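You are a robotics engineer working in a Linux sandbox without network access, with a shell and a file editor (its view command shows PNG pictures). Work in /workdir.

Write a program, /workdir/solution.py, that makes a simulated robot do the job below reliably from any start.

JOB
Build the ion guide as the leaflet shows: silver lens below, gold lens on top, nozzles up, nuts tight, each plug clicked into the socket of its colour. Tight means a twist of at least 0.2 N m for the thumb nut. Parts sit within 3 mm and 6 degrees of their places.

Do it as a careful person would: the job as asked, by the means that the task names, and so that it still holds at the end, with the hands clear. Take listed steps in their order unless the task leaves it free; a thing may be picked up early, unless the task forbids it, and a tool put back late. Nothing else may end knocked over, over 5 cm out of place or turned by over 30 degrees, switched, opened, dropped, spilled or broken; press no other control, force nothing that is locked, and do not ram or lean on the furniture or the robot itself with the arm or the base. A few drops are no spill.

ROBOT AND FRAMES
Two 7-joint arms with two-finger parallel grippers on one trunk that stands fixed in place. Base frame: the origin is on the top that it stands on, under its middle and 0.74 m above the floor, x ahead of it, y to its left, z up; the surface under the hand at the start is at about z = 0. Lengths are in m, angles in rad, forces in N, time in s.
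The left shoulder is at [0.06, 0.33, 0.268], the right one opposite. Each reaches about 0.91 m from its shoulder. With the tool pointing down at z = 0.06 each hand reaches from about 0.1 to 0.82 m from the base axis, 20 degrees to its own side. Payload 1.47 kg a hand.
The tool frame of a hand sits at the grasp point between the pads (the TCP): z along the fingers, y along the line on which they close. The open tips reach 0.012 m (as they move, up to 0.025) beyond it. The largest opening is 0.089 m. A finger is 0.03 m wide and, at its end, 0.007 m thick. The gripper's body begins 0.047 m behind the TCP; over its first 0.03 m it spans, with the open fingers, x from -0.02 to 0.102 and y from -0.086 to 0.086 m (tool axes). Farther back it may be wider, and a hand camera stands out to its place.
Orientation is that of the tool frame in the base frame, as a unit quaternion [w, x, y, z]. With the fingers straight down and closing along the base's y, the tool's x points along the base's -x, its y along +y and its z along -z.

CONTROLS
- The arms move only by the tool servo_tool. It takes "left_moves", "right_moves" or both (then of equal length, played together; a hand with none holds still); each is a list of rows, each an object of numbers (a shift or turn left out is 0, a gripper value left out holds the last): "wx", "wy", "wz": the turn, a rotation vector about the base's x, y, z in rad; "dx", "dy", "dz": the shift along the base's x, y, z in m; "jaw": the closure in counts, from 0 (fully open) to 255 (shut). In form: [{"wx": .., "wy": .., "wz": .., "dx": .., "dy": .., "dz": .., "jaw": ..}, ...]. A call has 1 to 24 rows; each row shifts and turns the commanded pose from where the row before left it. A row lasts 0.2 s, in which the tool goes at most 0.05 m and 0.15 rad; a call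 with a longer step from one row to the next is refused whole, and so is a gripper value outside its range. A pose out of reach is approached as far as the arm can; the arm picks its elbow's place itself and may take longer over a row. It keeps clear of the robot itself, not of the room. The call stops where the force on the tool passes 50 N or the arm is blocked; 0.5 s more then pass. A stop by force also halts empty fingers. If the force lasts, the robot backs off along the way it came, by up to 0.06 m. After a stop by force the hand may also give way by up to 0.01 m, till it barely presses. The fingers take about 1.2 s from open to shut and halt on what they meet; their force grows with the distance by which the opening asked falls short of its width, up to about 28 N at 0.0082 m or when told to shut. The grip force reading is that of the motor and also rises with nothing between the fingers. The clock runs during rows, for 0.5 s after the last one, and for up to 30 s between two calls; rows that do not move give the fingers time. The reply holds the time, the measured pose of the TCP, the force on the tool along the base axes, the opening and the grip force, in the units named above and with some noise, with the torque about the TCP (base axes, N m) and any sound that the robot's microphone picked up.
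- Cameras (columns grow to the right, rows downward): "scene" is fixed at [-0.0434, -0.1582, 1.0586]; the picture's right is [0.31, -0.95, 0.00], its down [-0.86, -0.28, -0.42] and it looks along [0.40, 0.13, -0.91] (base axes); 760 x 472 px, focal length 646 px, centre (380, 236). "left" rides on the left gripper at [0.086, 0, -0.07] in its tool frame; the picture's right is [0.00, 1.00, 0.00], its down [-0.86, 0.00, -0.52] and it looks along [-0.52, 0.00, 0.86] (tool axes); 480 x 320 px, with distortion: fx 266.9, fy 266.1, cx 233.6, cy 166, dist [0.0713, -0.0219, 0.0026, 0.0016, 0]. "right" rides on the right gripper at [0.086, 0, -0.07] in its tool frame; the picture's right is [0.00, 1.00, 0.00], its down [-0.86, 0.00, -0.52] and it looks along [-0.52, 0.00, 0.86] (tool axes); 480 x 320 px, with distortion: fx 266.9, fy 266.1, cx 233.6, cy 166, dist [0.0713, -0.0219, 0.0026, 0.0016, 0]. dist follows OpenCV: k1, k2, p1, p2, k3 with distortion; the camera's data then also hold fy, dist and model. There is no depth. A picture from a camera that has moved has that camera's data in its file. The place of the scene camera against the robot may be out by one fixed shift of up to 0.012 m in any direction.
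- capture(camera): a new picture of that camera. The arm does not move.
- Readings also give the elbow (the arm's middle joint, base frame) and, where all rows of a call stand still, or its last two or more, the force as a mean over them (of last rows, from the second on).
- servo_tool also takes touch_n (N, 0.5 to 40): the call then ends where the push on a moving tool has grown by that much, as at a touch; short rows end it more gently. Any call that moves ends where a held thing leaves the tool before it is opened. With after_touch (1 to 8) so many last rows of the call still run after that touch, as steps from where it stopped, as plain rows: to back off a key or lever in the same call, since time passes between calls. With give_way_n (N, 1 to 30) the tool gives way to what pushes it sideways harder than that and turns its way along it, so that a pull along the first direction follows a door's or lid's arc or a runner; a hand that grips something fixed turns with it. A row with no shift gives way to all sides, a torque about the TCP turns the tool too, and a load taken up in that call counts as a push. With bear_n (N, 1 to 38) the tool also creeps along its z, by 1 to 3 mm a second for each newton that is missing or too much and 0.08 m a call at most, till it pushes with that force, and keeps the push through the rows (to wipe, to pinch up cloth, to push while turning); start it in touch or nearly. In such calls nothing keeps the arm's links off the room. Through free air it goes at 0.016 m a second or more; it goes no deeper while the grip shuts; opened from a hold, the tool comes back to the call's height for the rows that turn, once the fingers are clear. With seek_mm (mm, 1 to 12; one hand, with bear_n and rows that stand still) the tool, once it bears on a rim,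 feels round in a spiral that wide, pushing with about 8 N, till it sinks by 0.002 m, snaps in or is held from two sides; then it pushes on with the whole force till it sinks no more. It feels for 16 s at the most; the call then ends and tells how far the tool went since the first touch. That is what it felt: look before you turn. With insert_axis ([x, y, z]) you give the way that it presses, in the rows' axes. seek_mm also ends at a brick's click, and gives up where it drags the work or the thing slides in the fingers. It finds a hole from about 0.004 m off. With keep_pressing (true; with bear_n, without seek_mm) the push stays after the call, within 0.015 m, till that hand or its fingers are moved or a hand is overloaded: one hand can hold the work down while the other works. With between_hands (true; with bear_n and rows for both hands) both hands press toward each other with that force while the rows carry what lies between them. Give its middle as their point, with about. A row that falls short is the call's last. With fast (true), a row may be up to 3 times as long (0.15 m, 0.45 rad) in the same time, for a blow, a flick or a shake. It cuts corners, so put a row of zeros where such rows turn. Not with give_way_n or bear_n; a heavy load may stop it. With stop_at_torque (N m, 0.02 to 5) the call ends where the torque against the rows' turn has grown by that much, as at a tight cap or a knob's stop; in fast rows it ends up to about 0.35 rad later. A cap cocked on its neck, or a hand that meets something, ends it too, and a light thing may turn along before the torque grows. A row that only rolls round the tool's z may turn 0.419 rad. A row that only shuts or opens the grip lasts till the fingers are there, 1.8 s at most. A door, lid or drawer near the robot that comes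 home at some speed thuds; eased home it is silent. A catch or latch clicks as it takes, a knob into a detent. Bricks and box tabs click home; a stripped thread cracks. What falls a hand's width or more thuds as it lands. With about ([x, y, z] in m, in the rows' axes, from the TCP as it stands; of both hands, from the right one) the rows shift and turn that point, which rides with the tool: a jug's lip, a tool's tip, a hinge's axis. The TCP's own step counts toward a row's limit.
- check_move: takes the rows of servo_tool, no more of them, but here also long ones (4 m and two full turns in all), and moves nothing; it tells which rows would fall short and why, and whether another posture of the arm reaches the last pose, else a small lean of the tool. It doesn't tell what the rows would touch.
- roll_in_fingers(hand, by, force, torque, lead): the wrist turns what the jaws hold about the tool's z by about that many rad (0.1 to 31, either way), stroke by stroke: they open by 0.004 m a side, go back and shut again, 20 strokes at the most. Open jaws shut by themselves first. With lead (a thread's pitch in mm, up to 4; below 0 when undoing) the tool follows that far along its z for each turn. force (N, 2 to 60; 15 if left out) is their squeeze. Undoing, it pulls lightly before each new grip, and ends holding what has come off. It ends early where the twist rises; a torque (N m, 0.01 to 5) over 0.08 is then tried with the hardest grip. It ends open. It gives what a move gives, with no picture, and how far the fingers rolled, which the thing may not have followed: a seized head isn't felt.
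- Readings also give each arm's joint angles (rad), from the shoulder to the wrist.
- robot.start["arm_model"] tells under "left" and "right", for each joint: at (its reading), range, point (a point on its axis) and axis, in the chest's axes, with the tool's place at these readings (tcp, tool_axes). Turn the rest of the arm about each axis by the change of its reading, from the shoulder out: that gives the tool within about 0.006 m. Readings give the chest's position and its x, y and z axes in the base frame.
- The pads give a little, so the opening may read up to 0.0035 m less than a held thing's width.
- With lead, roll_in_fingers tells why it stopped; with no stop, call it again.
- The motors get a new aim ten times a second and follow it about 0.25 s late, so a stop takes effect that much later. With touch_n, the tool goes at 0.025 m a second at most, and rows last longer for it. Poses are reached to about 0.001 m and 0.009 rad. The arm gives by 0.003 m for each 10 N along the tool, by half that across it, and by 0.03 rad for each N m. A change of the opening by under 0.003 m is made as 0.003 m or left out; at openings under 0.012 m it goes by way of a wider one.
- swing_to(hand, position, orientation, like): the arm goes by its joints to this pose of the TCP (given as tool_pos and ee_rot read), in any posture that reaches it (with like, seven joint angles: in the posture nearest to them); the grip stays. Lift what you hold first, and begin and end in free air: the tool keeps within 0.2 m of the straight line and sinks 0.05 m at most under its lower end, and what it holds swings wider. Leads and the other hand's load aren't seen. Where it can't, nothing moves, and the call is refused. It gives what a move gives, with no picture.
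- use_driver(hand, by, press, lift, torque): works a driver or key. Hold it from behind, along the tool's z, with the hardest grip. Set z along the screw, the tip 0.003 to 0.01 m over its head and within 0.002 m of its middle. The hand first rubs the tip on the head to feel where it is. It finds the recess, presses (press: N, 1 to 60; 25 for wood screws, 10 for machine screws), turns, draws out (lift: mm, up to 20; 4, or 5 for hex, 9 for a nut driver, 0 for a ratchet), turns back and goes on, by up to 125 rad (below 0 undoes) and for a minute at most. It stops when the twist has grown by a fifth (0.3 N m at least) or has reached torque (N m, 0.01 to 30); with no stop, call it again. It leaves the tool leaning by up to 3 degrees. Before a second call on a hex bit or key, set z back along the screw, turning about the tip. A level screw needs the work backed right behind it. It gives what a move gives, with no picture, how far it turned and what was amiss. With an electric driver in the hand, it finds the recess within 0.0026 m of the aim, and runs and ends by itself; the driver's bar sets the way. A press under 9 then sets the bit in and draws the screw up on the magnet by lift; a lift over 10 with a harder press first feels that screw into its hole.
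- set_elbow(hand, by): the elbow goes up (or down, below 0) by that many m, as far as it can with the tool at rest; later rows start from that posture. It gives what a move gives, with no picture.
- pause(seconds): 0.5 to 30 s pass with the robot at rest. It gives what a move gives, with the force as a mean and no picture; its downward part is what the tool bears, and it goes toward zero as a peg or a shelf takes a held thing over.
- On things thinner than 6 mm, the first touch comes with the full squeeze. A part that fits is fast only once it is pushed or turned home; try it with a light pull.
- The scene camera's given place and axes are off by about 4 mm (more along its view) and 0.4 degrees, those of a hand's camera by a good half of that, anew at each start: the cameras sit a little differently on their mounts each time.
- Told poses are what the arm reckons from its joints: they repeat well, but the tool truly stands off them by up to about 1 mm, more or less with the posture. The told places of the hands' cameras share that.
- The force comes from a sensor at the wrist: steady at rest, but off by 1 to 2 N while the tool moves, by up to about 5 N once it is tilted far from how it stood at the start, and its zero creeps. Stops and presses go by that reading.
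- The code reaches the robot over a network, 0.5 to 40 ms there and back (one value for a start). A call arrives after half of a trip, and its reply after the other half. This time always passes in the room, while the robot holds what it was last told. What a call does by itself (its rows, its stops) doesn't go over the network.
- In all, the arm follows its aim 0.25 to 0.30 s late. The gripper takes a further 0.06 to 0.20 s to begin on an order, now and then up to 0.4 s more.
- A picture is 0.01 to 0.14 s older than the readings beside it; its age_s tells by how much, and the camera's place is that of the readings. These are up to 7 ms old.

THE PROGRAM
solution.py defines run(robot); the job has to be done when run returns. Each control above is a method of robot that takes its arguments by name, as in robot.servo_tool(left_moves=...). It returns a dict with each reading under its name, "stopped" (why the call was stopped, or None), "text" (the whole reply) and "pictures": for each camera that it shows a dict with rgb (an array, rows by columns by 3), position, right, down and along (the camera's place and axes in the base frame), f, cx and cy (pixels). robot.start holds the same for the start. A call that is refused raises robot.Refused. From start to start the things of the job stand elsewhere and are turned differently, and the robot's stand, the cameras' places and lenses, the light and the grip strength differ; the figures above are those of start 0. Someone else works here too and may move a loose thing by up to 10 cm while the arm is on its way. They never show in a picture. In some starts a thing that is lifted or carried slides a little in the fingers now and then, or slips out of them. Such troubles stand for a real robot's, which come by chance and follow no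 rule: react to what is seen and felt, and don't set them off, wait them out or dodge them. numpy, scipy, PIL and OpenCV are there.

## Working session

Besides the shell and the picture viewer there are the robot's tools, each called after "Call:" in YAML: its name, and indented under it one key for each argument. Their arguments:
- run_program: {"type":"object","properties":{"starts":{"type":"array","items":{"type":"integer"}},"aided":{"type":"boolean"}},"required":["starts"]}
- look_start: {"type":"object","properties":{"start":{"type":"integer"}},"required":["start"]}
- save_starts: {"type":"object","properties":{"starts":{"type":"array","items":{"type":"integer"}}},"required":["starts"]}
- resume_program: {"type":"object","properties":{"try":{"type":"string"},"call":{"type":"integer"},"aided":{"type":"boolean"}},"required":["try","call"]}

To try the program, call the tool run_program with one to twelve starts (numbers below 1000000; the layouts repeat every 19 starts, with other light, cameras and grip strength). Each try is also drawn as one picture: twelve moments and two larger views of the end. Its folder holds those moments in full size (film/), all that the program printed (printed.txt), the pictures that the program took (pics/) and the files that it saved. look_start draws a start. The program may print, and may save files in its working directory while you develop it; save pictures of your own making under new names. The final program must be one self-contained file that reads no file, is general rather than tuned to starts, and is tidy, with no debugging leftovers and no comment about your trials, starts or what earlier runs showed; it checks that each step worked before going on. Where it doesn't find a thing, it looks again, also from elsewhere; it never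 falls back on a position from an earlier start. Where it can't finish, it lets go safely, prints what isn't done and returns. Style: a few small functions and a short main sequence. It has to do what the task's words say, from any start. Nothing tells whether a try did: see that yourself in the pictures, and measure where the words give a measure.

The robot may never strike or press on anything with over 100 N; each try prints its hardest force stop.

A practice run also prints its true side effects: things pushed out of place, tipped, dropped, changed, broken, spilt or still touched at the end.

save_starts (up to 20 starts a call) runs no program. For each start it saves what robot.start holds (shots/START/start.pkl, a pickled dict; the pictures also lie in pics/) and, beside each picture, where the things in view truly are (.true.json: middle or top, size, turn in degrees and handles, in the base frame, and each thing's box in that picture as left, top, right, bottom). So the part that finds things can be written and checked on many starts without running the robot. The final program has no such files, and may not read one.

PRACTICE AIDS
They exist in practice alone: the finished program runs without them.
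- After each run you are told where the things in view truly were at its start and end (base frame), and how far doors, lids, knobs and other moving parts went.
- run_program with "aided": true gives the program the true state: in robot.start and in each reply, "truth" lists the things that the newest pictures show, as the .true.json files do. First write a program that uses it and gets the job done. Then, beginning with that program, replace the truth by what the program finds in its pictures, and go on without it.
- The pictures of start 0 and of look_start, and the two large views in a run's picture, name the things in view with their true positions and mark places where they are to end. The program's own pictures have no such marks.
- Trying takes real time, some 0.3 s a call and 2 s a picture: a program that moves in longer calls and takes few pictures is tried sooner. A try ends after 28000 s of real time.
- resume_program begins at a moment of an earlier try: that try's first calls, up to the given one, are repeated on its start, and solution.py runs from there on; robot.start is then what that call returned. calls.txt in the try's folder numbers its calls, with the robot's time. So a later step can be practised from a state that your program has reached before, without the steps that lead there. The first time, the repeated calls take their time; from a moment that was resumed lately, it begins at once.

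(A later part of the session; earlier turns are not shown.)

```bash
cd /workdir && cat src/a_geometry.py src/b_parts.py
```

```text
"""Builds the ion guide: finds the parts with the hand cameras and stacks them in the leaflet's order."""
import collections
import contextlib
import copy
import functools
import itertools
import re

import cv2
import numpy as np
from scipy import fft
from scipy.spatial.transform import Rotation


# ---------------------------------------------------------------- poses (4 x 4 matrices, metres)

def frame(axes=np.eye(3), origin=(0, 0, 0)):
    pose = np.eye(4)
    pose[:3, :3], pose[:3, 3] = axes, origin
    return pose


def twist(v):
    """The pose of a shift v[:3] and a rotation vector v[3:]."""
    return frame(cv2.Rodrigues(np.array(v[3:6], float))[0], v[:3])


def shift(x=0.0, y=0.0, z=0.0):
    return frame(origin=(x, y, z))


def spin(angle):
    return twist([0, 0, 0, 0, 0, angle])


def pitch(angle):
    return twist([0, 0, 0, 0, angle, 0])


def inverse(pose):
    return np.linalg.inv(pose)


def apply(pose, points):
    return np.asarray(points) @ pose[:3, :3].T + pose[:3, 3]


def length(v):
    return np.linalg.norm(v, axis=-1)


def turn_between(a, b):
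    """The rotation vector, in the base frame, that turns pose a into pose b."""
    return Rotation.from_matrix(b[:3, :3] @ a[:3, :3].T).as_rotvec()


def halfway(a, b):
    return frame(twist([0, 0, 0, *turn_between(a, b) / 2])[:3, :3] @ a[:3, :3], (a + b)[:3, 3] / 2)


def wrap(angle):
    return (angle + np.pi) % (2 * np.pi) - np.pi


# ---------------------------------------------------------------- shapes

def block(size_x, size_y, corner, z0, z1, x=0, y=0):
    """An upright block with rounded corners, given in mm."""
    return np.array([x, y, (z0 + z1) / 2, size_x / 2, size_y / 2, (z1 - z0) / 2, corner]) / 1000


def post(diameter, z0, z1, x=0, y=0):
    return block(diameter, diameter, diameter / 2, z0, z1, x, y)


def rims(solid, step=0.004):
    """Points on the lower and upper rim of a block, and the rim's direction at each."""
    hx, hy, hz, radius = solid[3:]
    a = np.radians(np.arange(0, 91, 5) + 90 * np.arange(4)[:, None])
    corners = np.array([[1, 1], [-1, 1], [-1, -1], [1, -1]])[:, None] * [hx - radius, hy - radius]
    ring = (corners + radius * np.stack([np.cos(a), np.sin(a)], -1)).reshape(-1, 2)
    ring, a = np.vstack([ring, ring[:1]]), np.append(a, 2 * np.pi)
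    run = np.append(0, np.cumsum(length(np.diff(ring, axis=0))))
    count = int(np.clip(run[-1] / step, 20, 120))
    at = (np.arange(count) + 0.5) * run[-1] / count
    x, y, a = (np.tile(np.interp(at, run, v), 2) for v in (ring[:, 0], ring[:, 1], a))
    return solid[:3] + np.c_[x, y, np.repeat([-hz, hz], count)], np.c_[-np.sin(a), np.cos(a), 0 * a]


def skin(solid):
    """Points on a block's rims and on eight upright lines between them."""
    points = rims(solid)[0]
    feet = np.array_split(points, 2)[0][::len(points) // 16]
    return np.vstack([points, *(feet + [0, 0, z] for z in np.arange(0.008, 2 * solid[5], 0.008))])


def flanks(solid, eye):
    """Points on the two upright lines that bound a block as seen from the eye."""
    hx, hy, hz, radius = solid[3:]
    heights = np.linspace(-hz, hz, int(np.clip(hz / 0.0015, 3, 40)) + 2)[1:-1]
    lines = [np.zeros((0, 3))]
    for sign in np.array([[1, 1], [-1, 1], [-1, -1], [1, -1]]):
        centre = solid[:2] + sign * [hx - radius, hy - radius]
        sight = eye[:2] - centre
        if length(sight) > radius:
            for a in np.arctan2(sight[1], sight[0]) + np.array([1, -1]) * np.arccos(radius / length(sight)):
                normal = np.array([np.cos(a), np.sin(a)])
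                if (normal * sign > 0).all():
                    lines.append(np.c_[np.tile(centre + radius * normal, (len(heights), 1)), solid[2] + heights])
    return np.vstack(lines)


def depth_in(local, size):
    """Signed distance of points, given in a block's own frame, from its surface."""
    q = np.abs(local) - size[..., :3]
    x, y, z = q[..., 0] + size[..., 3], q[..., 1] + size[..., 3], q[..., 2]
    flat = np.hypot(np.maximum(x, 0), np.maximum(y, 0)) + np.minimum(np.maximum(x, y), 0) - size[..., 3]
    return np.hypot(np.maximum(flat, 0), np.maximum(z, 0)) + np.minimum(np.maximum(flat, z), 0)


class Shape:
    """A rigid body made of blocks, with round holes. Dim blocks show no edges that can be trusted."""

    def __init__(self, solids, holes=(), dim=()):
        self.solids, self.clear = np.array([*solids, *dim]), solids
        outlines = [rims(s) for s in [*solids, *holes]]
        self.points, self.tangents = (np.vstack(part) for part in zip(*outlines))
        self.skin = np.vstack([skin(s) for s in self.solids])
        self.middle = (self.skin.min(0) + self.skin.max(0)) / 2
        self.extent = self.skin.max(0) - self.middle
        self.radius = length(self.skin - self.middle).max()

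    def edges(self, eye):
        sides = np.vstack([flanks(s, eye) for s in self.clear])
        return np.vstack([self.points, sides]), np.vstack([self.tangents, np.tile([0, 0, 1], (len(sides), 1))])

    def distance(self, points):
        return depth_in(points - self.solids[:, None, :3], self.solids[:, None, 3:]).min(0)

    def hides(self, eye, points):
        """Which points the body hides from the eye."""
        start, half, sight = eye - self.solids[:, :3], self.solids[:, 3:6], points - eye + 1e-12
        enter, leave = 0.0, 1.0
        for axis in range(3):
            ends = [(side * half[:, axis] - start[:, axis])[:, None] / sight[:, axis] for side in (-1, 1)]
            enter, leave = np.maximum(enter, np.minimum(*ends)), np.minimum(leave, np.maximum(*ends))
        k, n = np.nonzero(enter < leave)
        along = enter[k, n] + np.linspace(0.1, 0.9, 5)[:, None] * (leave - enter)[k, n]
        inside = depth_in(start[k] + along[..., None] * sight[n], self.solids[k, 3:]).min(0) < -0.0002
        return np.bincount(n[inside], minlength=len(points)) > 0


def clearance(shape, pose, bodies, enough=0.03):
    """How far a shape stays from the bodies (shape, pose), up to `enough`."""
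    gap = enough
    for other, place in bodies:
        relative = inverse(place) @ pose
        if length(apply(relative, shape.middle) - other.middle) < shape.radius + other.radius + gap:
            for a, b, a_to_b in ((shape, other, relative), (other, shape, inverse(relative))):
                points = apply(a_to_b, a.skin)
                near = points[(np.abs(points - b.middle) < b.extent + gap).all(1)]
                gap = b.distance(near).min(initial=gap)
    return gap


# ---------------------------------------------------------------- the things on the table (mm)

STUD_X, SOCKET_X, SOCKET_Y = 45, 26, -48
ROD_HOLES, RACK_BORES = list(itertools.product((-10.6, 10.6), repeat=2)), (-69, -23, 23, 69)
LENS = Shape([block(114, 50, 18, 0, 4), post(20, 4, 12)],
             [post(6.8, 0, 4, -STUD_X), post(6.8, 0, 4, STUD_X), post(8, 0, 12)])
PLUG = Shape([post(4.8, 1, 9), post(13.4, 9.6, 32)])
SHAPES = {
    "flange": Shape([post(130.6, 17.2, 18), post(6, 18, 178, -STUD_X), post(6, 18, 178, STUD_X),
                     post(14, 18, 28, -SOCKET_X, SOCKET_Y), post(14, 18, 28, SOCKET_X, SOCKET_Y)],
                    [post(8, 0, 18), post(5.4, 18, 28, -SOCKET_X, SOCKET_Y), post(5.4, 18, 28, SOCKET_X, SOCKET_Y)],
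                    [post(130.4, 0, 17.2)]),
    "silver lens": LENS, "gold lens": LENS, "red plug": PLUG, "blue plug": PLUG,
    "yoke": Shape([block(114, 50, 18, 0, 10)], [post(6.8, 0, 10, -STUD_X), post(6.8, 0, 10, STUD_X), post(12, 0, 10),
                                                *(post(8.7, 0, 10, x, y) for x, y in ROD_HOLES)]),
    "spacer": Shape([post(16.7, 0, 12)], [post(6.6, 0, 12)]),
    "rod": Shape([post(5.4, 0, 108), post(8, 2, 106), post(16, 11, 99)]),
    "nut": Shape([post(15, 0, 8), post(26.3, 8, 20)], [post(6.6, 0, 20)]),
    "rack": Shape([block(186, 50, 8, 0, 24)], [post(17, 3, 24, x) for x in RACK_BORES]),
    "leaflet": Shape([block(324, 420, 1, -4, 0, 162)]),
    "stand": Shape([block(90, 40, 6, 0, 14)], [post(5.8, 0, 14, -25), post(5.8, 0, 14, 25)]),
    "tray": Shape([block(140, 150, 1, 0, 4), block(8, 136, 1, 4, 15, -25), block(8, 136, 1, 4, 15, 25)]),
}
STOCK = ["leaflet", "flange", "gold lens", *["yoke"] * 2, "silver lens", "tray", "rack", "stand",
         *["nut"] * 2, *["spacer"] * 4, "red plug", "blue plug"]
FIXTURES = ("leaflet", "flange", "rack", "stand")
RACK_SLOTS = [shift(x / 1000, 0, 0.003) for x in RACK_BORES]
STAND_SLOTS = [shift(x, 0, 0.005) for x in (-0.025, 0.025)]
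TRAY_HEIGHT, STUD_TOP, LEAFLET_SLOPE = 0.015, 0.178, 0.955
ON_STUDS, PLUGS = ("silver lens", "gold lens", "yoke", "spacer", "nut"), ("red plug", "blue plug")
ROBOT_FEET = Shape([post(90, 0, 45), block(130, 60, 5, 45, 100, -10), post(50, 100, 1000, -20),
                    *(part for y in (-330, 330) for part in (post(126, 0, 10, 60, y), post(92, 10, 200, 60, y),
                                                             block(60, 60, 5, 0, 70, -10, y)))])
# The wall behind the table, from the leaflet's foot.
WALL = Shape([block(400, 1600, 1, 0, 800, 395)])
# The room round its own feet, mast and shoulders that the robot keeps a hand out of.
ROBOT_BERTH = Shape([post(100, 0, 45), block(140, 70, 10, 45, 105, -10), post(62, 100, 1000, -20),
                     *(block(128, 116, 2, 0, 45, 57, y) for y in (-330, 330)),
                     *(post(*size, 60, y) for y in (-330, 330)
                       for size in ((122, 45, 90), (106, 90, 205), (194, 205, 335)))])

# Lowest and highest brightness, red over green and green over blue (logarithms), against the table's.
PAINTS = {
    "red": [(-1.6, 0.45, -0.3), (0.6, 2.5, 0.3)], "blue": [(-1.6, -0.5, -2.5), (0.6, 0.1, -0.33)],
    "gold": [(-1.4, -0.05, 0.3), (1.0, 0.6, 3.0)], "tan": [(-1.2, 0.09, 0.13), (0.6, 0.35, 0.5)],
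    "cream": [(0.1, 0.0, 0.0), (2.0, 0.16, 0.2)], "silver": [(-0.4, -0.02, -0.04), (2.0, 0.14, 0.1)],
    "dark": [(-4.0, -0.1, -0.12), (-0.38, 0.16, 0.14)],
}


def patch(kind, index, *scales):
    """Rings of points inside one of a thing's blocks."""
    solid = SHAPES[kind].solids[index]
    rim = np.array_split(rims(solid)[0], 2)[1]
    return np.vstack([solid[:3] + (rim - solid[:3]) * [s, s, 0.5] for s in scales])


# Where each thing shows which paint, and how much that counts in telling it.
PLUG_BODY, PLUG_PIN = (np.outer(np.linspace(*ends, 7), [0, 0, 0.001]) for ends in ((12, 30), (3, 7)))
COLOURS = {
    "flange": {"red": (patch("flange", 3, 0.6), 0.6), "blue": (patch("flange", 4, 0.6), 0.6)},
    "red plug": {"red": (PLUG_BODY, 1), "gold": (PLUG_PIN, 0.4)},
    "blue plug": {"blue": (PLUG_BODY, 1), "gold": (PLUG_PIN, 0.4)},
    "silver lens": {"silver": (patch("silver lens", 0, 0.6, 0.85), 1)},
    "gold lens": {"gold": (patch("gold lens", 0, 0.6, 0.85), 1)},
    "yoke": {"cream": (patch("yoke", 0, 0.7, 0.85), 0.8)},
    "spacer": {"tan": (patch("spacer", 0, 0.72), 1)},
    "nut": {"dark": (patch("nut", 1, 0.5, 0.8), 1)},
    "rod": {},
    "rack": {"dark": (patch("rack", 0, 0.85), 1)},
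    "stand": {"dark": (patch("stand", 0, 0.8), 1)},
    "tray": {"dark": (patch("tray", 0, 0.95), 1)},
    "leaflet": {"cream": (patch("leaflet", 0, 0.97) * [0.3, 1, 1], 1)},
}


def lying(radius, middle):
    return shift(z=radius) @ pitch(-np.pi / 2) @ shift(z=-middle)


def turns(count, span=2 * np.pi):
    return np.arange(count) * span / count


# How each thing may rest, the usual way first: its pose, the height of the outline that shows best from above,
# and the turns to try.
UPRIGHT, UPSIDE_DOWN = np.eye(4), twist([0, 0, 0, np.pi, 0, 0])
LENS_RESTS = [(shift(z=z), z + 0.004, turns(30, np.pi)) for z in (TRAY_HEIGHT, 0)]
PLUG_RESTS = [(lying(0.007, 0.021), 0.007, turns(18)), (shift(z=0.033) @ UPSIDE_DOWN, 0.024, [0])]
RESTS = {
    "leaflet": [(pitch(-LEAFLET_SLOPE), 0.0, np.radians(np.arange(-24, 25, 2)))],
    "flange": [(UPRIGHT, 0.018, turns(48))],
    "tray": [(UPRIGHT, 0.004, turns(36, np.pi))],
    "rack": [(UPRIGHT, 0.024, turns(45, np.pi))],
    "stand": [(UPRIGHT, 0.014, turns(24, np.pi))],
    "silver lens": LENS_RESTS, "gold lens": LENS_RESTS, "red plug": PLUG_RESTS, "blue plug": PLUG_RESTS,
    "yoke": [(UPRIGHT, 0.010, turns(30, np.pi))],
    "nut": [(UPRIGHT, 0.020, [0]), (shift(z=0.020) @ UPSIDE_DOWN, 0.012, [0]), (lying(0.0135, 0.014), 0.0135, turns(18))],
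    "spacer": [(UPRIGHT, 0.012, [0]), (lying(0.0085, 0.006), 0.0085, turns(12, np.pi))],
    "rod": [(lying(0.008, 0.054), 0.008, turns(36, np.pi))],
}
# The heights on which a fallen part may lie: on the table or a low thing, and on the plates of the stack.
LEDGES, STACK_LEDGES = (0.0, 0.011, 0.022), (0.044, 0.144, 0.160)
LEANING_IN_BORE = [spin(turn) @ shift(-0.006, 0, 0.014) @ pitch(lean) for lean in (0.54, 0.79) for turn in turns(20)]


def fingertip(opening):
    """How far the fingertips reach beyond the TCP at an opening."""
    return np.sqrt(0.055 ** 2 - ((opening - 0.018) / 2) ** 2) - 0.030


@functools.lru_cache(maxsize=None)
def fingers(opening_mm):
    tip, gap = 1000 * fingertip(opening_mm / 1000), opening_mm / 2
    return Shape([block(size_x, outer - inner, 1, tip - top, tip - bottom, 0, side * (gap + (outer + inner) / 2))
                  for side in (-1, 1) for size_x, inner, outer, bottom, top in
                  ((30, 0, 7, 0, 12), (30, 0, 13, 12, 60), (38, 2, 42, 46, 85))])


HAND = Shape([block(54, 108, 10, -81, -47, 5), block(98, 108, 10, -150, -81, -8), post(96, -295, -150),
              block(52, 14, 1, -126, -82, 58), block(44, 36, 1, -100, -62, 91)])
```

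```bash
cd /workdir && cat src/c_vision.py
```

```text
# ---------------------------------------------------------------- pictures

def camera_pose(picture):
    axes = np.c_[picture["right"], picture["down"], picture["along"]]
    return frame(Rotation.from_matrix(axes).as_matrix(), picture["position"])


class View:
    """One picture, with the tool's pose, the camera's pose on it and the bodies (shape, pose) that may hide things."""

    def __init__(self, picture, tool, mount, blockers):
        self.tool, self.mount, self.blockers = tool, mount, blockers
        self.focal = np.array([picture["f"], picture.get("fy", picture["f"])])
        self.centre = np.array([picture["cx"], picture["cy"]])
        self.distortion = np.array(picture.get("dist", np.zeros(5)), float)
        self.rgb = np.asarray(picture["rgb"], np.float32)
        self.size = np.array(self.rgb.shape[1::-1])
        self.smooth = cv2.GaussianBlur(self.rgb, (0, 0), 0.6)
        logs = np.log(self.smooth + 4)
        self.tones = np.dstack([logs.mean(-1), logs[..., 0] - logs[..., 1], logs[..., 1] - logs[..., 2]])

    @property
    def camera(self):
        return self.tool @ self.mount

    def balance(self, tint):
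        """Makes the tones relative to the table's, whose tint in this camera is given."""
        self.tones -= tint
        bare = length(self.tones[..., 1:]) < 0.03
        if bare.any():
            self.tones[..., 0] -= np.percentile(self.tones[..., 0][bare], 60)

    def behind(self, bodies):
        view = copy.copy(self)
        view.blockers = [*self.blockers, *bodies]
        return view

    def painted(self, paint):
        return cv2.inRange(self.tones, *np.array(PAINTS[paint])).astype(np.float32) / 255

    def project(self, points):
        """The pixels of points given in the camera's frame."""
        x, y = np.moveaxis(points[..., :2] / np.maximum(points[..., 2:], 1e-3), -1, 0)
        k1, k2, p1, p2 = self.distortion[:4]
        r = np.minimum(x * x + y * y, 1.5)
        g = 1 + r * (k1 + r * k2)
        bent = [x * g + 2 * p1 * x * y + p2 * (r + 2 * x * x), y * g + p1 * (r + 2 * y * y) + 2 * p2 * x * y]
        return np.stack(bent, -1) * self.focal + self.centre

    def pixels(self, points):
        return self.project(apply(inverse(self.camera), points))

    def sees(self, points, bodies=()):
        pixels = self.pixels(points)
        seen = ((pixels > 4) & (pixels < self.size - 5)).all(-1)
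        for shape, pose in [*self.blockers, *bodies]:
            back = inverse(pose)
            seen[seen] = ~shape.hides(apply(back, self.camera[:3, 3]), apply(back, points[seen]))
        return seen

    def outline(self, shape, pose):
        """The edge points of a shape that are in view, their pixels and the edges' normals in the picture."""
        points, tangents = shape.edges(apply(inverse(pose), self.camera[:3, 3]))
        seen = self.sees(apply(pose, points), [(shape, pose)])
        points, tangents = points[seen], tangents[seen]
        pixels = self.pixels(apply(pose, points))
        run = self.pixels(apply(pose, points + 1e-4 * tangents)) - pixels
        return points, pixels, run[:, ::-1] * [1, -1] / (length(run)[:, None] + 1e-12)

    def match(self, shape, pose, reach):
        """Looks across each edge of a shape, by up to reach pixels, for the edge in the picture."""
        points, pixels, normals = self.outline(shape, pose)
        if not len(points):
            return points, pixels, normals, np.zeros(0)
        steps = np.arange(-reach - 1, reach + 1.1, 0.5)
        lines = pixels[:, None] + steps[:, None] * normals[:, None]
        profile = sample(self.smooth, lines, cv2.INTER_CUBIC)
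        slope, steps = length(profile[:, 2:] - profile[:, :-2]), steps[1:-1]
        before, here, after = slope[:, :-2], slope[:, 1:-1], slope[:, 2:]
        merit = np.where((here >= before) & (here > after), np.sqrt(here) / (1 + (steps[1:-1] / reach) ** 2), 0)
        pick = np.arange(len(points)), merit.argmax(1)
        before, here, after = before[pick], here[pick], after[pick]
        offset = steps[1:-1][pick[1]] + 0.25 * (before - after) / np.minimum(before - 2 * here + after, -1e-6)
        strength = np.where(merit[pick] > 0, np.clip((here - 4) / 12, 0, 1), 0)
        return points, pixels + np.clip(offset, -reach, reach)[:, None] * normals, normals, strength


def sample(image, pixels, mode=cv2.INTER_LINEAR):
    return cv2.remap(image, np.asarray(pixels, np.float32), None, mode, borderMode=cv2.BORDER_REPLICATE)


def align(shape, views, seen_from, doubt, reaches=(6, 3, 1.5, 1.5)):
    """Fits a shape's edges to pictures. seen_from(v, view) is the shape's pose in a view's camera for the
    parameters v, and doubt tells how far each may be from zero. Gives v and the share of edges found."""
    v, doubt = np.zeros(len(doubt)), np.array(doubt)
    trust = len(views) * shape.radius / 0.0008  # neighbouring edge points err alike, so a small thing tells little
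    for reach in reaches:
        matches = [view.match(shape, view.camera @ seen_from(v, view), reach) for view in views]
        strength = np.concatenate([m[3] for m in matches])

        def misses(w):
            return np.concatenate([((view.project(apply(seen_from(w, view), points)) - pixels) * normals).sum(1)
                                   for view, (points, pixels, normals, _) in zip(views, matches)])

        slopes = np.stack([misses(v + 1e-5 * e) - misses(v) for e in np.eye(len(v))], 1) / 1e-5
        for _ in range(4):
            miss = misses(v)
            weighted = slopes.T * strength * trust / max(len(miss), 12) / (1 + (2 * miss / reach) ** 2) ** 2
            v = v - np.linalg.solve(weighted @ slopes + np.diag(doubt ** -2.0), weighted @ miss + v / doubt ** 2)
    return v, (strength * (np.abs(misses(v)) < 0.8)).sum() / max(len(strength), 12)


def refine(shape, pose, views, doubt):
    """The fitted pose of a shape; doubt is given for shifts along and turns about the base's axes."""
    about = shift(*apply(pose, shape.middle))
    rest = inverse(about) @ pose
    v, share = align(shape, views, lambda w, view: inverse(view.camera) @ about @ twist(w) @ rest, doubt)
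    return about @ twist(v) @ rest, share


def paint_share(kind, pose, views):
    """How much of a thing's paint shows where it should."""
    share = 1.0
    for paint, (spots, weight) in COLOURS[kind].items():
        points = apply(pose, spots)
        hits = np.concatenate([sample(v.painted(paint), v.pixels(points)[None])[0][v.sees(points)] for v in views])
        share *= 1 - weight + weight * (hits.sum() + 1) / (len(hits) + 1)
    return share


def table_tint(views):
    """The tones of the bare table in one camera's pictures."""
    points = grid(np.arange(0.12, 0.43, 0.02), np.arange(-0.5, 0.51, 0.02), 0).reshape(-1, 3)
    return np.median(np.vstack([sample(v.tones, v.pixels(points)[None])[0][v.sees(points)] for v in views]), 0)


def grid(xs, ys, z):
    return np.stack(np.broadcast_arrays(xs[None], ys[:, None], float(z)), -1)


# ---------------------------------------------------------------- finding things from above

TABLE_TOP, BACK_OF_TABLE = np.array([[-0.10, -0.68], [0.68, 0.68]]), np.array([[0.36, -0.6], [0.64, 0.6]])


def ground_maps(views, region, z, cell, paints, bodies):
    """Maps of a region of the level plane z, averaged over the views: edge directions, then each paint."""
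    step = round(0.012 / cell)
    xs, ys = (np.arange(low + (step - 1) / 2 * cell, high, step * cell) for low, high in region.T)
    points = grid(xs, ys, z)
    total = np.zeros((step * len(ys), step * len(xs), 3 + len(paints)), np.float32)
    for view in views:
        seen = view.sees(points.reshape(-1, 3), bodies).reshape(points.shape[:2])
        if not seen.any():
            continue
        x, y, w, h = cv2.boundingRect(cv2.dilate(seen.astype(np.uint8), None))
        size, window = (step * w, step * h), np.s_[y:y + h, x:x + w]
        pixels = np.clip(view.pixels(points[window]), -500, 1500).astype(np.float32)
        flat = cv2.resize(sample(view.smooth, cv2.resize(pixels, None, fx=2 * step, fy=2 * step)), size)
        gx, gy = (cv2.Sobel(flat, -1, *order, scale=1 / 8) for order in ((1, 0), (0, 1)))
        xx, yy, xy = (cv2.transform(v, np.ones((1, 3))) for v in (gx * gx, gy * gy, gx * gy))
        layers = [np.ones_like(xx), (xx - yy) / (xx + yy + 50), 2 * xy / (xx + yy + 50)]
        layers += [sample(view.painted(paint), cv2.resize(pixels, size)) for paint in paints]
        weight = cv2.resize(seen[window].astype(np.float32), size) ** 2
        total[step * y:step * (y + h), step * x:step * (x + w)] += np.dstack(layers) * weight[..., None]
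    return np.moveaxis(total[..., 1:] / np.maximum(total[..., :1], 0.9), -1, 0)


def overlap(spectrum, points, values, cell):
    """For every place on a map, the mean product of the map and a pattern of points put there."""
    pattern = np.zeros(spectrum.shape, np.complex64)
    column, row = np.round(points[:, :2] / cell).astype(int).T
    np.add.at(pattern, (row, column), values / len(points))
    return np.maximum(fft.ifft2(spectrum * fft.fft2(pattern).conj()).real, 0)


def score_map(kind, rest, views, region, bodies):
    """How well a thing's outline and colours fit at each place of a region, at its best turn there."""
    pose, z, angles = rest
    shape = SHAPES[kind]
    cell = 0.0015 if shape.radius < 0.03 else 0.003
    along, across, *paints = ground_maps(views, region, z, cell, COLOURS[kind], bodies)
    size = [fft.next_fast_len(n + int(shape.radius / cell)) for n in along.shape]
    edges, *paints = (fft.fft2(layer, size) for layer in [along + 1j * across, *paints])
    points, tangents = shape.edges(apply(inverse(pose), [0, 0, 10]))
    points, tangents = apply(pose, points), tangents @ pose[:3, :3].T
    keep = (points[:, 2] > z - 0.001) & (points[:, 2] < z + 0.011) & (np.abs(tangents[:, 2]) < 0.9)
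    direction = np.arctan2(tangents[keep, 1], tangents[keep, 0])
    best, best_angle = np.zeros((2, *size), np.float32)
    for angle in angles:
        score = overlap(edges, apply(spin(angle), points[keep]), -np.exp(2j * (direction + angle)), cell)
        for paint, (spots, weight) in zip(paints, COLOURS[kind].values()):
            score *= 1 - weight + weight * overlap(paint, apply(spin(angle) @ pose, spots), 1.0, cell)
        best_angle[score > best] = angle
        np.maximum(best, score, out=best)
    return best[:along.shape[0], :along.shape[1]], best_angle, cell


def candidates(kind, rest, views, region, bodies, most):
    """The likeliest poses in a region of a thing that rests in a certain way, as (score, pose)."""
    scores, angles, cell = score_map(kind, rest, views, region, bodies)
    rows, columns = np.indices(scores.shape)
    for _ in range(most):
        row, column = np.unravel_index(scores.argmax(), scores.shape)
        place = region[0] + cell * np.array([column, row])
        yield float(scores[row, column]), shift(*place) @ spin(angles[row, column]) @ rest[0]
        scores[np.hypot(rows - row, columns - column) * cell < min(0.8 * SHAPES[kind].radius, 0.04)] = 0
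```

```bash
cd /workdir && cat src/d_arm.py src/e_bench.py
```

```text
# ---------------------------------------------------------------- the arms

DOWN, NOWHERE = pitch(np.pi), shift(z=-10)
WIDE_OPEN = 0.0885
TRAVEL_HEIGHT, SWING_HEIGHT = 0.28, 0.25


class Failure(Exception):
    """The job can't be finished."""


class Setback(Exception):
    """A step did not work; it may be tried again."""


class Blocked(Setback):
    """An arm can't take the way that was chosen for it."""


class Missing(Setback):
    """A thing is not where it should be."""

    def __init__(self, thing):
        super().__init__(f"the {thing.kind} is not where it should be")
        self.thing = thing


def pointing(place, yaw, tilt=0.0):
    """A tool pose: the fingers point down, turned by yaw and then tilted about the line on which they close."""
    return shift(*place) @ spin(yaw) @ pitch(tilt) @ DOWN


def tilt_of(tool):
    return np.arctan2(tool[2, 0], -tool[2, 2])


def rows_through(poses, stride):
    """Servo rows, none longer than the stride, along straight lines through some poses."""
    rows = []
    for start, end in zip(poses, poses[1:]):
        step = np.r_[end[:3, 3] - start[:3, 3], turn_between(start, end)]
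        count = int(max(length(step[:3]) / stride, length(step[3:]) / 0.14)) + 1
        rows += [dict(zip(("dx", "dy", "dz", "wx", "wy", "wz"), (step / count).tolist()))] * count
    return rows


class Arm:
    """One arm: its kinematics, the pose that it was last sent to, its readings and its camera."""

    def __init__(self, robot, side):
        self.robot, self.side, self.sign = robot, side, 1 if side == "left" else -1
        model = robot.start["arm_model"][side]
        chest = frame(np.transpose(robot.start["chest axes"]), robot.start["chest position"])
        self.zero, self.limits = np.array(model["at"]), np.array(model["range"]) + [0.06, -0.06]
        self.pivots, self.axes = apply(chest, model["point"]), np.array(model["axis"]) @ chest[:3, :3].T
        self.tool = chest @ frame(Rotation.from_matrix(np.transpose(model["tool_axes"])).as_matrix(), model["tcp"])
        self.note(robot.start)
        self.aim, self.mount = self.pose, inverse(self.pose) @ camera_pose(robot.start["pictures"][side])
        self.parking = self.lookout(45, 0.3)
        self.parked_links = self.links(self.posture(self.parking)[None])
        self.tint, self.calibrated, self.clicked = None, False, False
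        self.load, self.grip, self.as_taken, self.way = None, None, None, None

    def note(self, reply):
        w, *xyz = reply[f"{self.side}_ee_rot"]
        self.pose = frame(Rotation.from_quat([*xyz, w]).as_matrix(), reply[f"{self.side}_tool_pos"])
        self.joints = np.array(reply[f"{self.side}_joint angles"])
        self.opening = reply[f"{self.side}_opening"]
        self.stopped = reply.get("stopped") or ""

    def forward(self, joints):
        """Tool poses, joint places and joint axes for rows of joint angles."""
        pose, pivots, axes = np.tile(np.eye(4), (len(joints), 1, 1)), [], []
        for pivot, axis, angles in zip(self.pivots, self.axes, (joints - self.zero).T):
            pivots.append(pose[:, :3, :3] @ pivot + pose[:, :3, 3])
            axes.append(pose[:, :3, :3] @ axis)
            step = np.tile(np.eye(4), (len(joints), 1, 1))
            step[:, :3, :3] = Rotation.from_rotvec(np.outer(angles, axis)).as_matrix()
            step[:, :3, 3] = pivot - step[:, :3, :3] @ pivot
            pose = pose @ step
        return pose @ self.tool, np.stack(pivots, 1), np.stack(axes, 1)

    def solve(self, targets, joints, free_roll=False):
        """Joint angles near the given ones for each target pose, and how freely the arm moves there (0: no reach)."""
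        for _ in range(40 if free_roll else 15):
            poses, pivots, axes = self.forward(joints)
            turn = Rotation.from_matrix(targets[:, :3, :3] @ poses[:, :3, :3].transpose(0, 2, 1)).as_rotvec()
            error = np.c_[targets[:, :3, 3] - poses[:, :3, 3], 0.3 * turn]
            slopes = np.concatenate([np.cross(axes, poses[:, None, :3, 3] - pivots), 0.3 * axes], 2)
            square = slopes.transpose(0, 2, 1) @ slopes
            if length(error).max() < 0.0005:
                break
            step = (slopes @ np.linalg.solve(square + 2e-4 * np.eye(6), error[..., None]))[..., 0]
            joints = joints + step * 0.4 / np.maximum(np.abs(step).max(1, keepdims=True), 0.4)
            joints[:, :6] = np.clip(joints[:, :6], *self.limits[:6].T)
        if free_roll:
            joints[:, 6] = wrap(joints[:, 6])
        reached = (length(error) < 0.001) & (np.abs(joints[:, 6]) < self.limits[6, 1] - 0.1)
        return joints, reached * np.sqrt(np.abs(np.linalg.eigvalsh(square)[:, 0]))

    def seeds(self, targets, swivels):
        """Postures to start from: the arm faces the wrist's place, with its elbow up or swung aside."""
        wrists = targets[:, :3, 3] - 0.25 * targets[:, :3, 2] - self.pivots[0]
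        facings = np.sign(self.axes[0, 2]) * np.arctan2(wrists[:, 1], wrists[:, 0])
        return np.array([[facing + swivel, 0.6 * abs(swivel) - 0.2, -swivel, 1.9, 0, 1.2, 0]
                         for facing, swivel in zip(facings, swivels)])

    def posture(self, target):
        return self.solve(target[None], self.seeds(target[None], [0]), free_roll=True)[0][0]

    def follow(self, routes, swivels):
        """The postures along each of some routes (rows of poses), and the least ease of motion on it."""
        steps = [self.solve(routes[:, 0], self.seeds(routes[:, 0], swivels), free_roll=True)]
        for poses in routes.swapaxes(0, 1)[1:]:
            steps.append(self.solve(poses, steps[-1][0]))
        postures, ease = zip(*steps)
        return np.stack(postures, 1), np.min(ease, 0)

    def lookout(self, bearing, radius, tilt=0.0, turn=0.0):
        """A pose high over the table, at a bearing (degrees, outward from straight ahead) from the arm's foot."""
        bearing = self.sign * np.radians(bearing)
        place = self.pivots[0, :2] + radius * np.array([np.cos(bearing), np.sin(bearing)])
        return pointing([*place, 0.33], bearing + self.sign * turn + np.pi, tilt)

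    def links(self, joints):
        """Points along the middle of the arm from the shoulder to the wrist, for rows of joint angles."""
        pivots = self.forward(joints)[1][:, [1, 3, 4, 5]]
        share = np.linspace(0.2, 1, 5)[:, None, None, None]
        return (pivots[:, :-1] + share * np.diff(pivots, axis=1)).reshape(-1, 3)

    def command(self, control, **arguments):
        reply = getattr(self.robot, control)(**arguments)
        self.note(reply)
        self.clicked |= bool(re.search("snap|click", str(reply.get("heard"))))
        if self.load and ("left the tool" in self.stopped or self.opening < self.grip.width - 0.005):
            part, self.load, self.aim = self.load, None, self.pose
            part.lose()
            raise Missing(part)
        return reply

    def is_at(self, pose):
        return length(self.pose[:3, 3] - pose[:3, 3]) < 0.003 and length(turn_between(self.pose, pose)) < 0.04

    def move(self, *targets, stride=0.045, **options):
        """Takes the tool along straight lines through the poses; tells whether it went all the way."""
        rows = rows_through([self.aim, *targets], stride)
        for first in range(0, len(rows), 24):
            self.command("servo_tool", **{f"{self.side}_moves": rows[first:first + 24]}, **options)
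            if self.stopped:
                break
        arrived = not self.stopped and self.is_at(targets[-1])
        on_line = shift(z=self.pose[2, 3] - targets[-1][2, 3]) @ targets[-1]
        self.aim = targets[-1] if arrived else on_line if self.is_at(on_line) else self.pose
        return arrived

    def go(self, *targets, **options):
        if not self.move(*targets, **options):
            raise Blocked(f"the {self.side} hand did not get through")

    def could_go(self, *targets):
        reply = self.robot.check_move(**{f"{self.side}_moves": rows_through([self.aim, *targets], 1.0)})
        return f"{self.side} hand would fall short" not in reply

    def lower(self, depth, force, speed=0.025):
        """Goes straight down until it feels a push; tells how far it came."""
        start = self.aim[2, 3]
        self.move(shift(z=-depth) @ self.aim, stride=0.045 if speed >= 0.025 else 0.2 * speed, touch_n=force)
        return start - self.pose[2, 3]

    def seek(self, force):
        """Feels round for a hole from where it touches, and pushes in; tells how far it sank."""
        start = self.pose[2, 3]
        self.command("servo_tool", **{f"{self.side}_moves": [{}, {}]}, bear_n=force, seek_mm=3, insert_axis=[0, 0, -1])
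        self.aim = self.pose
        return start - self.pose[2, 3]

    def swing(self, target, joints=None):
        x, y, z, w = Rotation.from_matrix(target[:3, :3]).as_quat().tolist()
        try:
            self.command("swing_to", hand=self.side, position=target[:3, 3].tolist(), orientation=[w, x, y, z],
                         like=(self.posture(target) if joints is None else joints).tolist())
        except self.robot.Refused:
            return False
        self.aim = target if self.is_at(target) else self.pose
        if self.stopped:
            raise Blocked(f"the {self.side} arm met something")
        return self.is_at(target)

    def set_jaws(self, opening):
        closure = int(np.clip(round((WIDE_OPEN - opening) / 0.000346), 0, 255))
        self.command("servo_tool", **{f"{self.side}_moves": [{"jaw": closure}]})

    def look(self):
        self.command("pause", seconds=0.5)
        picture = self.robot.capture(camera=self.side)["pictures"][self.side]
        blockers = [(ROBOT_FEET, UPRIGHT), (fingers(round(1000 * self.opening)), self.pose)]
        view = View(picture, self.pose, self.mount, blockers)
        if self.tint is not None:
            view.balance(self.tint)
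        return view


# ---------------------------------------------------------------- what stands where

class Thing:
    """A thing on the table; its pose is kept relative to the thing or hand that carries it, if any."""

    def __init__(self, kind, pose=NOWHERE, carrier=None):
        self.kind, self.shape = kind, SHAPES[kind]
        self.mounted, self.strayed, self.bound_for, self.missed_at, self.detours = False, False, None, [], 0
        self.put(pose, carrier)

    def put(self, pose, carrier=None):
        self.carrier, self.offset = carrier, inverse(carrier.pose) @ pose if carrier else pose

    @property
    def pose(self):
        return self.carrier.pose @ self.offset if self.carrier else self.offset

    @property
    def lost(self):
        return self.pose[2, 3] < -1

    def lose(self):
        self.strayed = True
        self.missed_at.append(self.pose)
        self.put(NOWHERE)

    @contextlib.contextmanager
    def supposed_at(self, pose):
        kept = self.carrier, self.offset
        self.put(pose)
        try:
            yield
        finally:
            self.carrier, self.offset = kept


class Bench:
    """The two arms, the things on the table, and the ways that turned out to be blocked."""

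    def __init__(self, robot):
        self.arms = [Arm(robot, side) for side in ("left", "right")]
        self.things = [Thing(kind) for kind in STOCK]
        self.dead_ends, self.plans, self.last_way, self.regrip = [], {}, None, False
        self.leaflet, self.flange, self.rack, self.stand = (self.all(kind)[0] for kind in FIXTURES)
        self.survey_turns = itertools.cycle((0.0, 0.7, -0.7))
        self.things += [Thing("rod", self.rack.pose @ slot, self.rack) for slot in RACK_SLOTS]

    def other(self, arm):
        return self.arms[arm is self.arms[0]]

    def all(self, kind, mounted=False):
        return [thing for thing in self.things if thing.kind == kind and thing.mounted == mounted]

    def bodies(self, *left_out):
        """The robot's feet, then the wall and all that stands on the table, as (shape, pose)."""
        standing = (thing for thing in self.things if thing not in left_out and thing.carrier not in self.arms)
        return [(ROBOT_FEET, UPRIGHT), (WALL, shift(*self.leaflet.pose[:3, 3])),
                *((thing.shape, thing.pose) for thing in standing if not thing.lost)]

    def free_slots(self, part):
        """The free poses in which a rod can stand in the rack, or a plug in its stand."""
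        holder, slots = (self.rack, RACK_SLOTS) if part.kind == "rod" else (self.stand, STAND_SLOTS)
        feet = [other.pose[:3, 3] for other in self.things if other not in (part, holder)]
        slots = [holder.pose @ slot for slot in slots]
        return [slot for slot in slots if all(length(slot[:3, 3] - foot) > 0.02 for foot in feet)]

    def recall(self, owner, pose, plan):
        """Works out a plan that depends on a pose only once, until the plans are cleared."""
        key = owner, *pose.round(3).flat
        if key not in self.plans:
            self.plans[key] = plan()
        return self.plans[key]

    def misgiving(self, arm, tool):
        """How much a tool pose is like those that failed before; 1 or more rules it out."""
        return sum(max(1.2 - length(turn_between(tool, way.tool)) / 0.5, 0) for way in self.dead_ends
                   if arm is way.arm and length(tool[:3, 3] - way.tool[:3, 3]) < 0.04)

    def start_afresh(self, trouble):
        """When no way is left, gives those that failed before another chance."""
        error = Blocked(trouble) if self.dead_ends else Failure(trouble)
        self.dead_ends, self.last_way = [], None
        raise error

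    def travel(self, arm, target, joints=None):
        """Swings an arm to a pose high over the table, with the other arm out of its way."""
        other = self.other(arm)
        for low in (hand for hand in self.arms if hand.aim[2, 3] < SWING_HEIGHT):
            low.go(shift(z=TRAVEL_HEIGHT - low.aim[2, 3]) @ low.aim, touch_n=15)
        if not other.is_at(other.parking):
            other.swing(other.parking)
        if not (arm.swing(target, joints) or arm.swing(arm.parking) and arm.swing(target, joints)):
            raise Blocked(f"the {arm.side} arm found no way")
```

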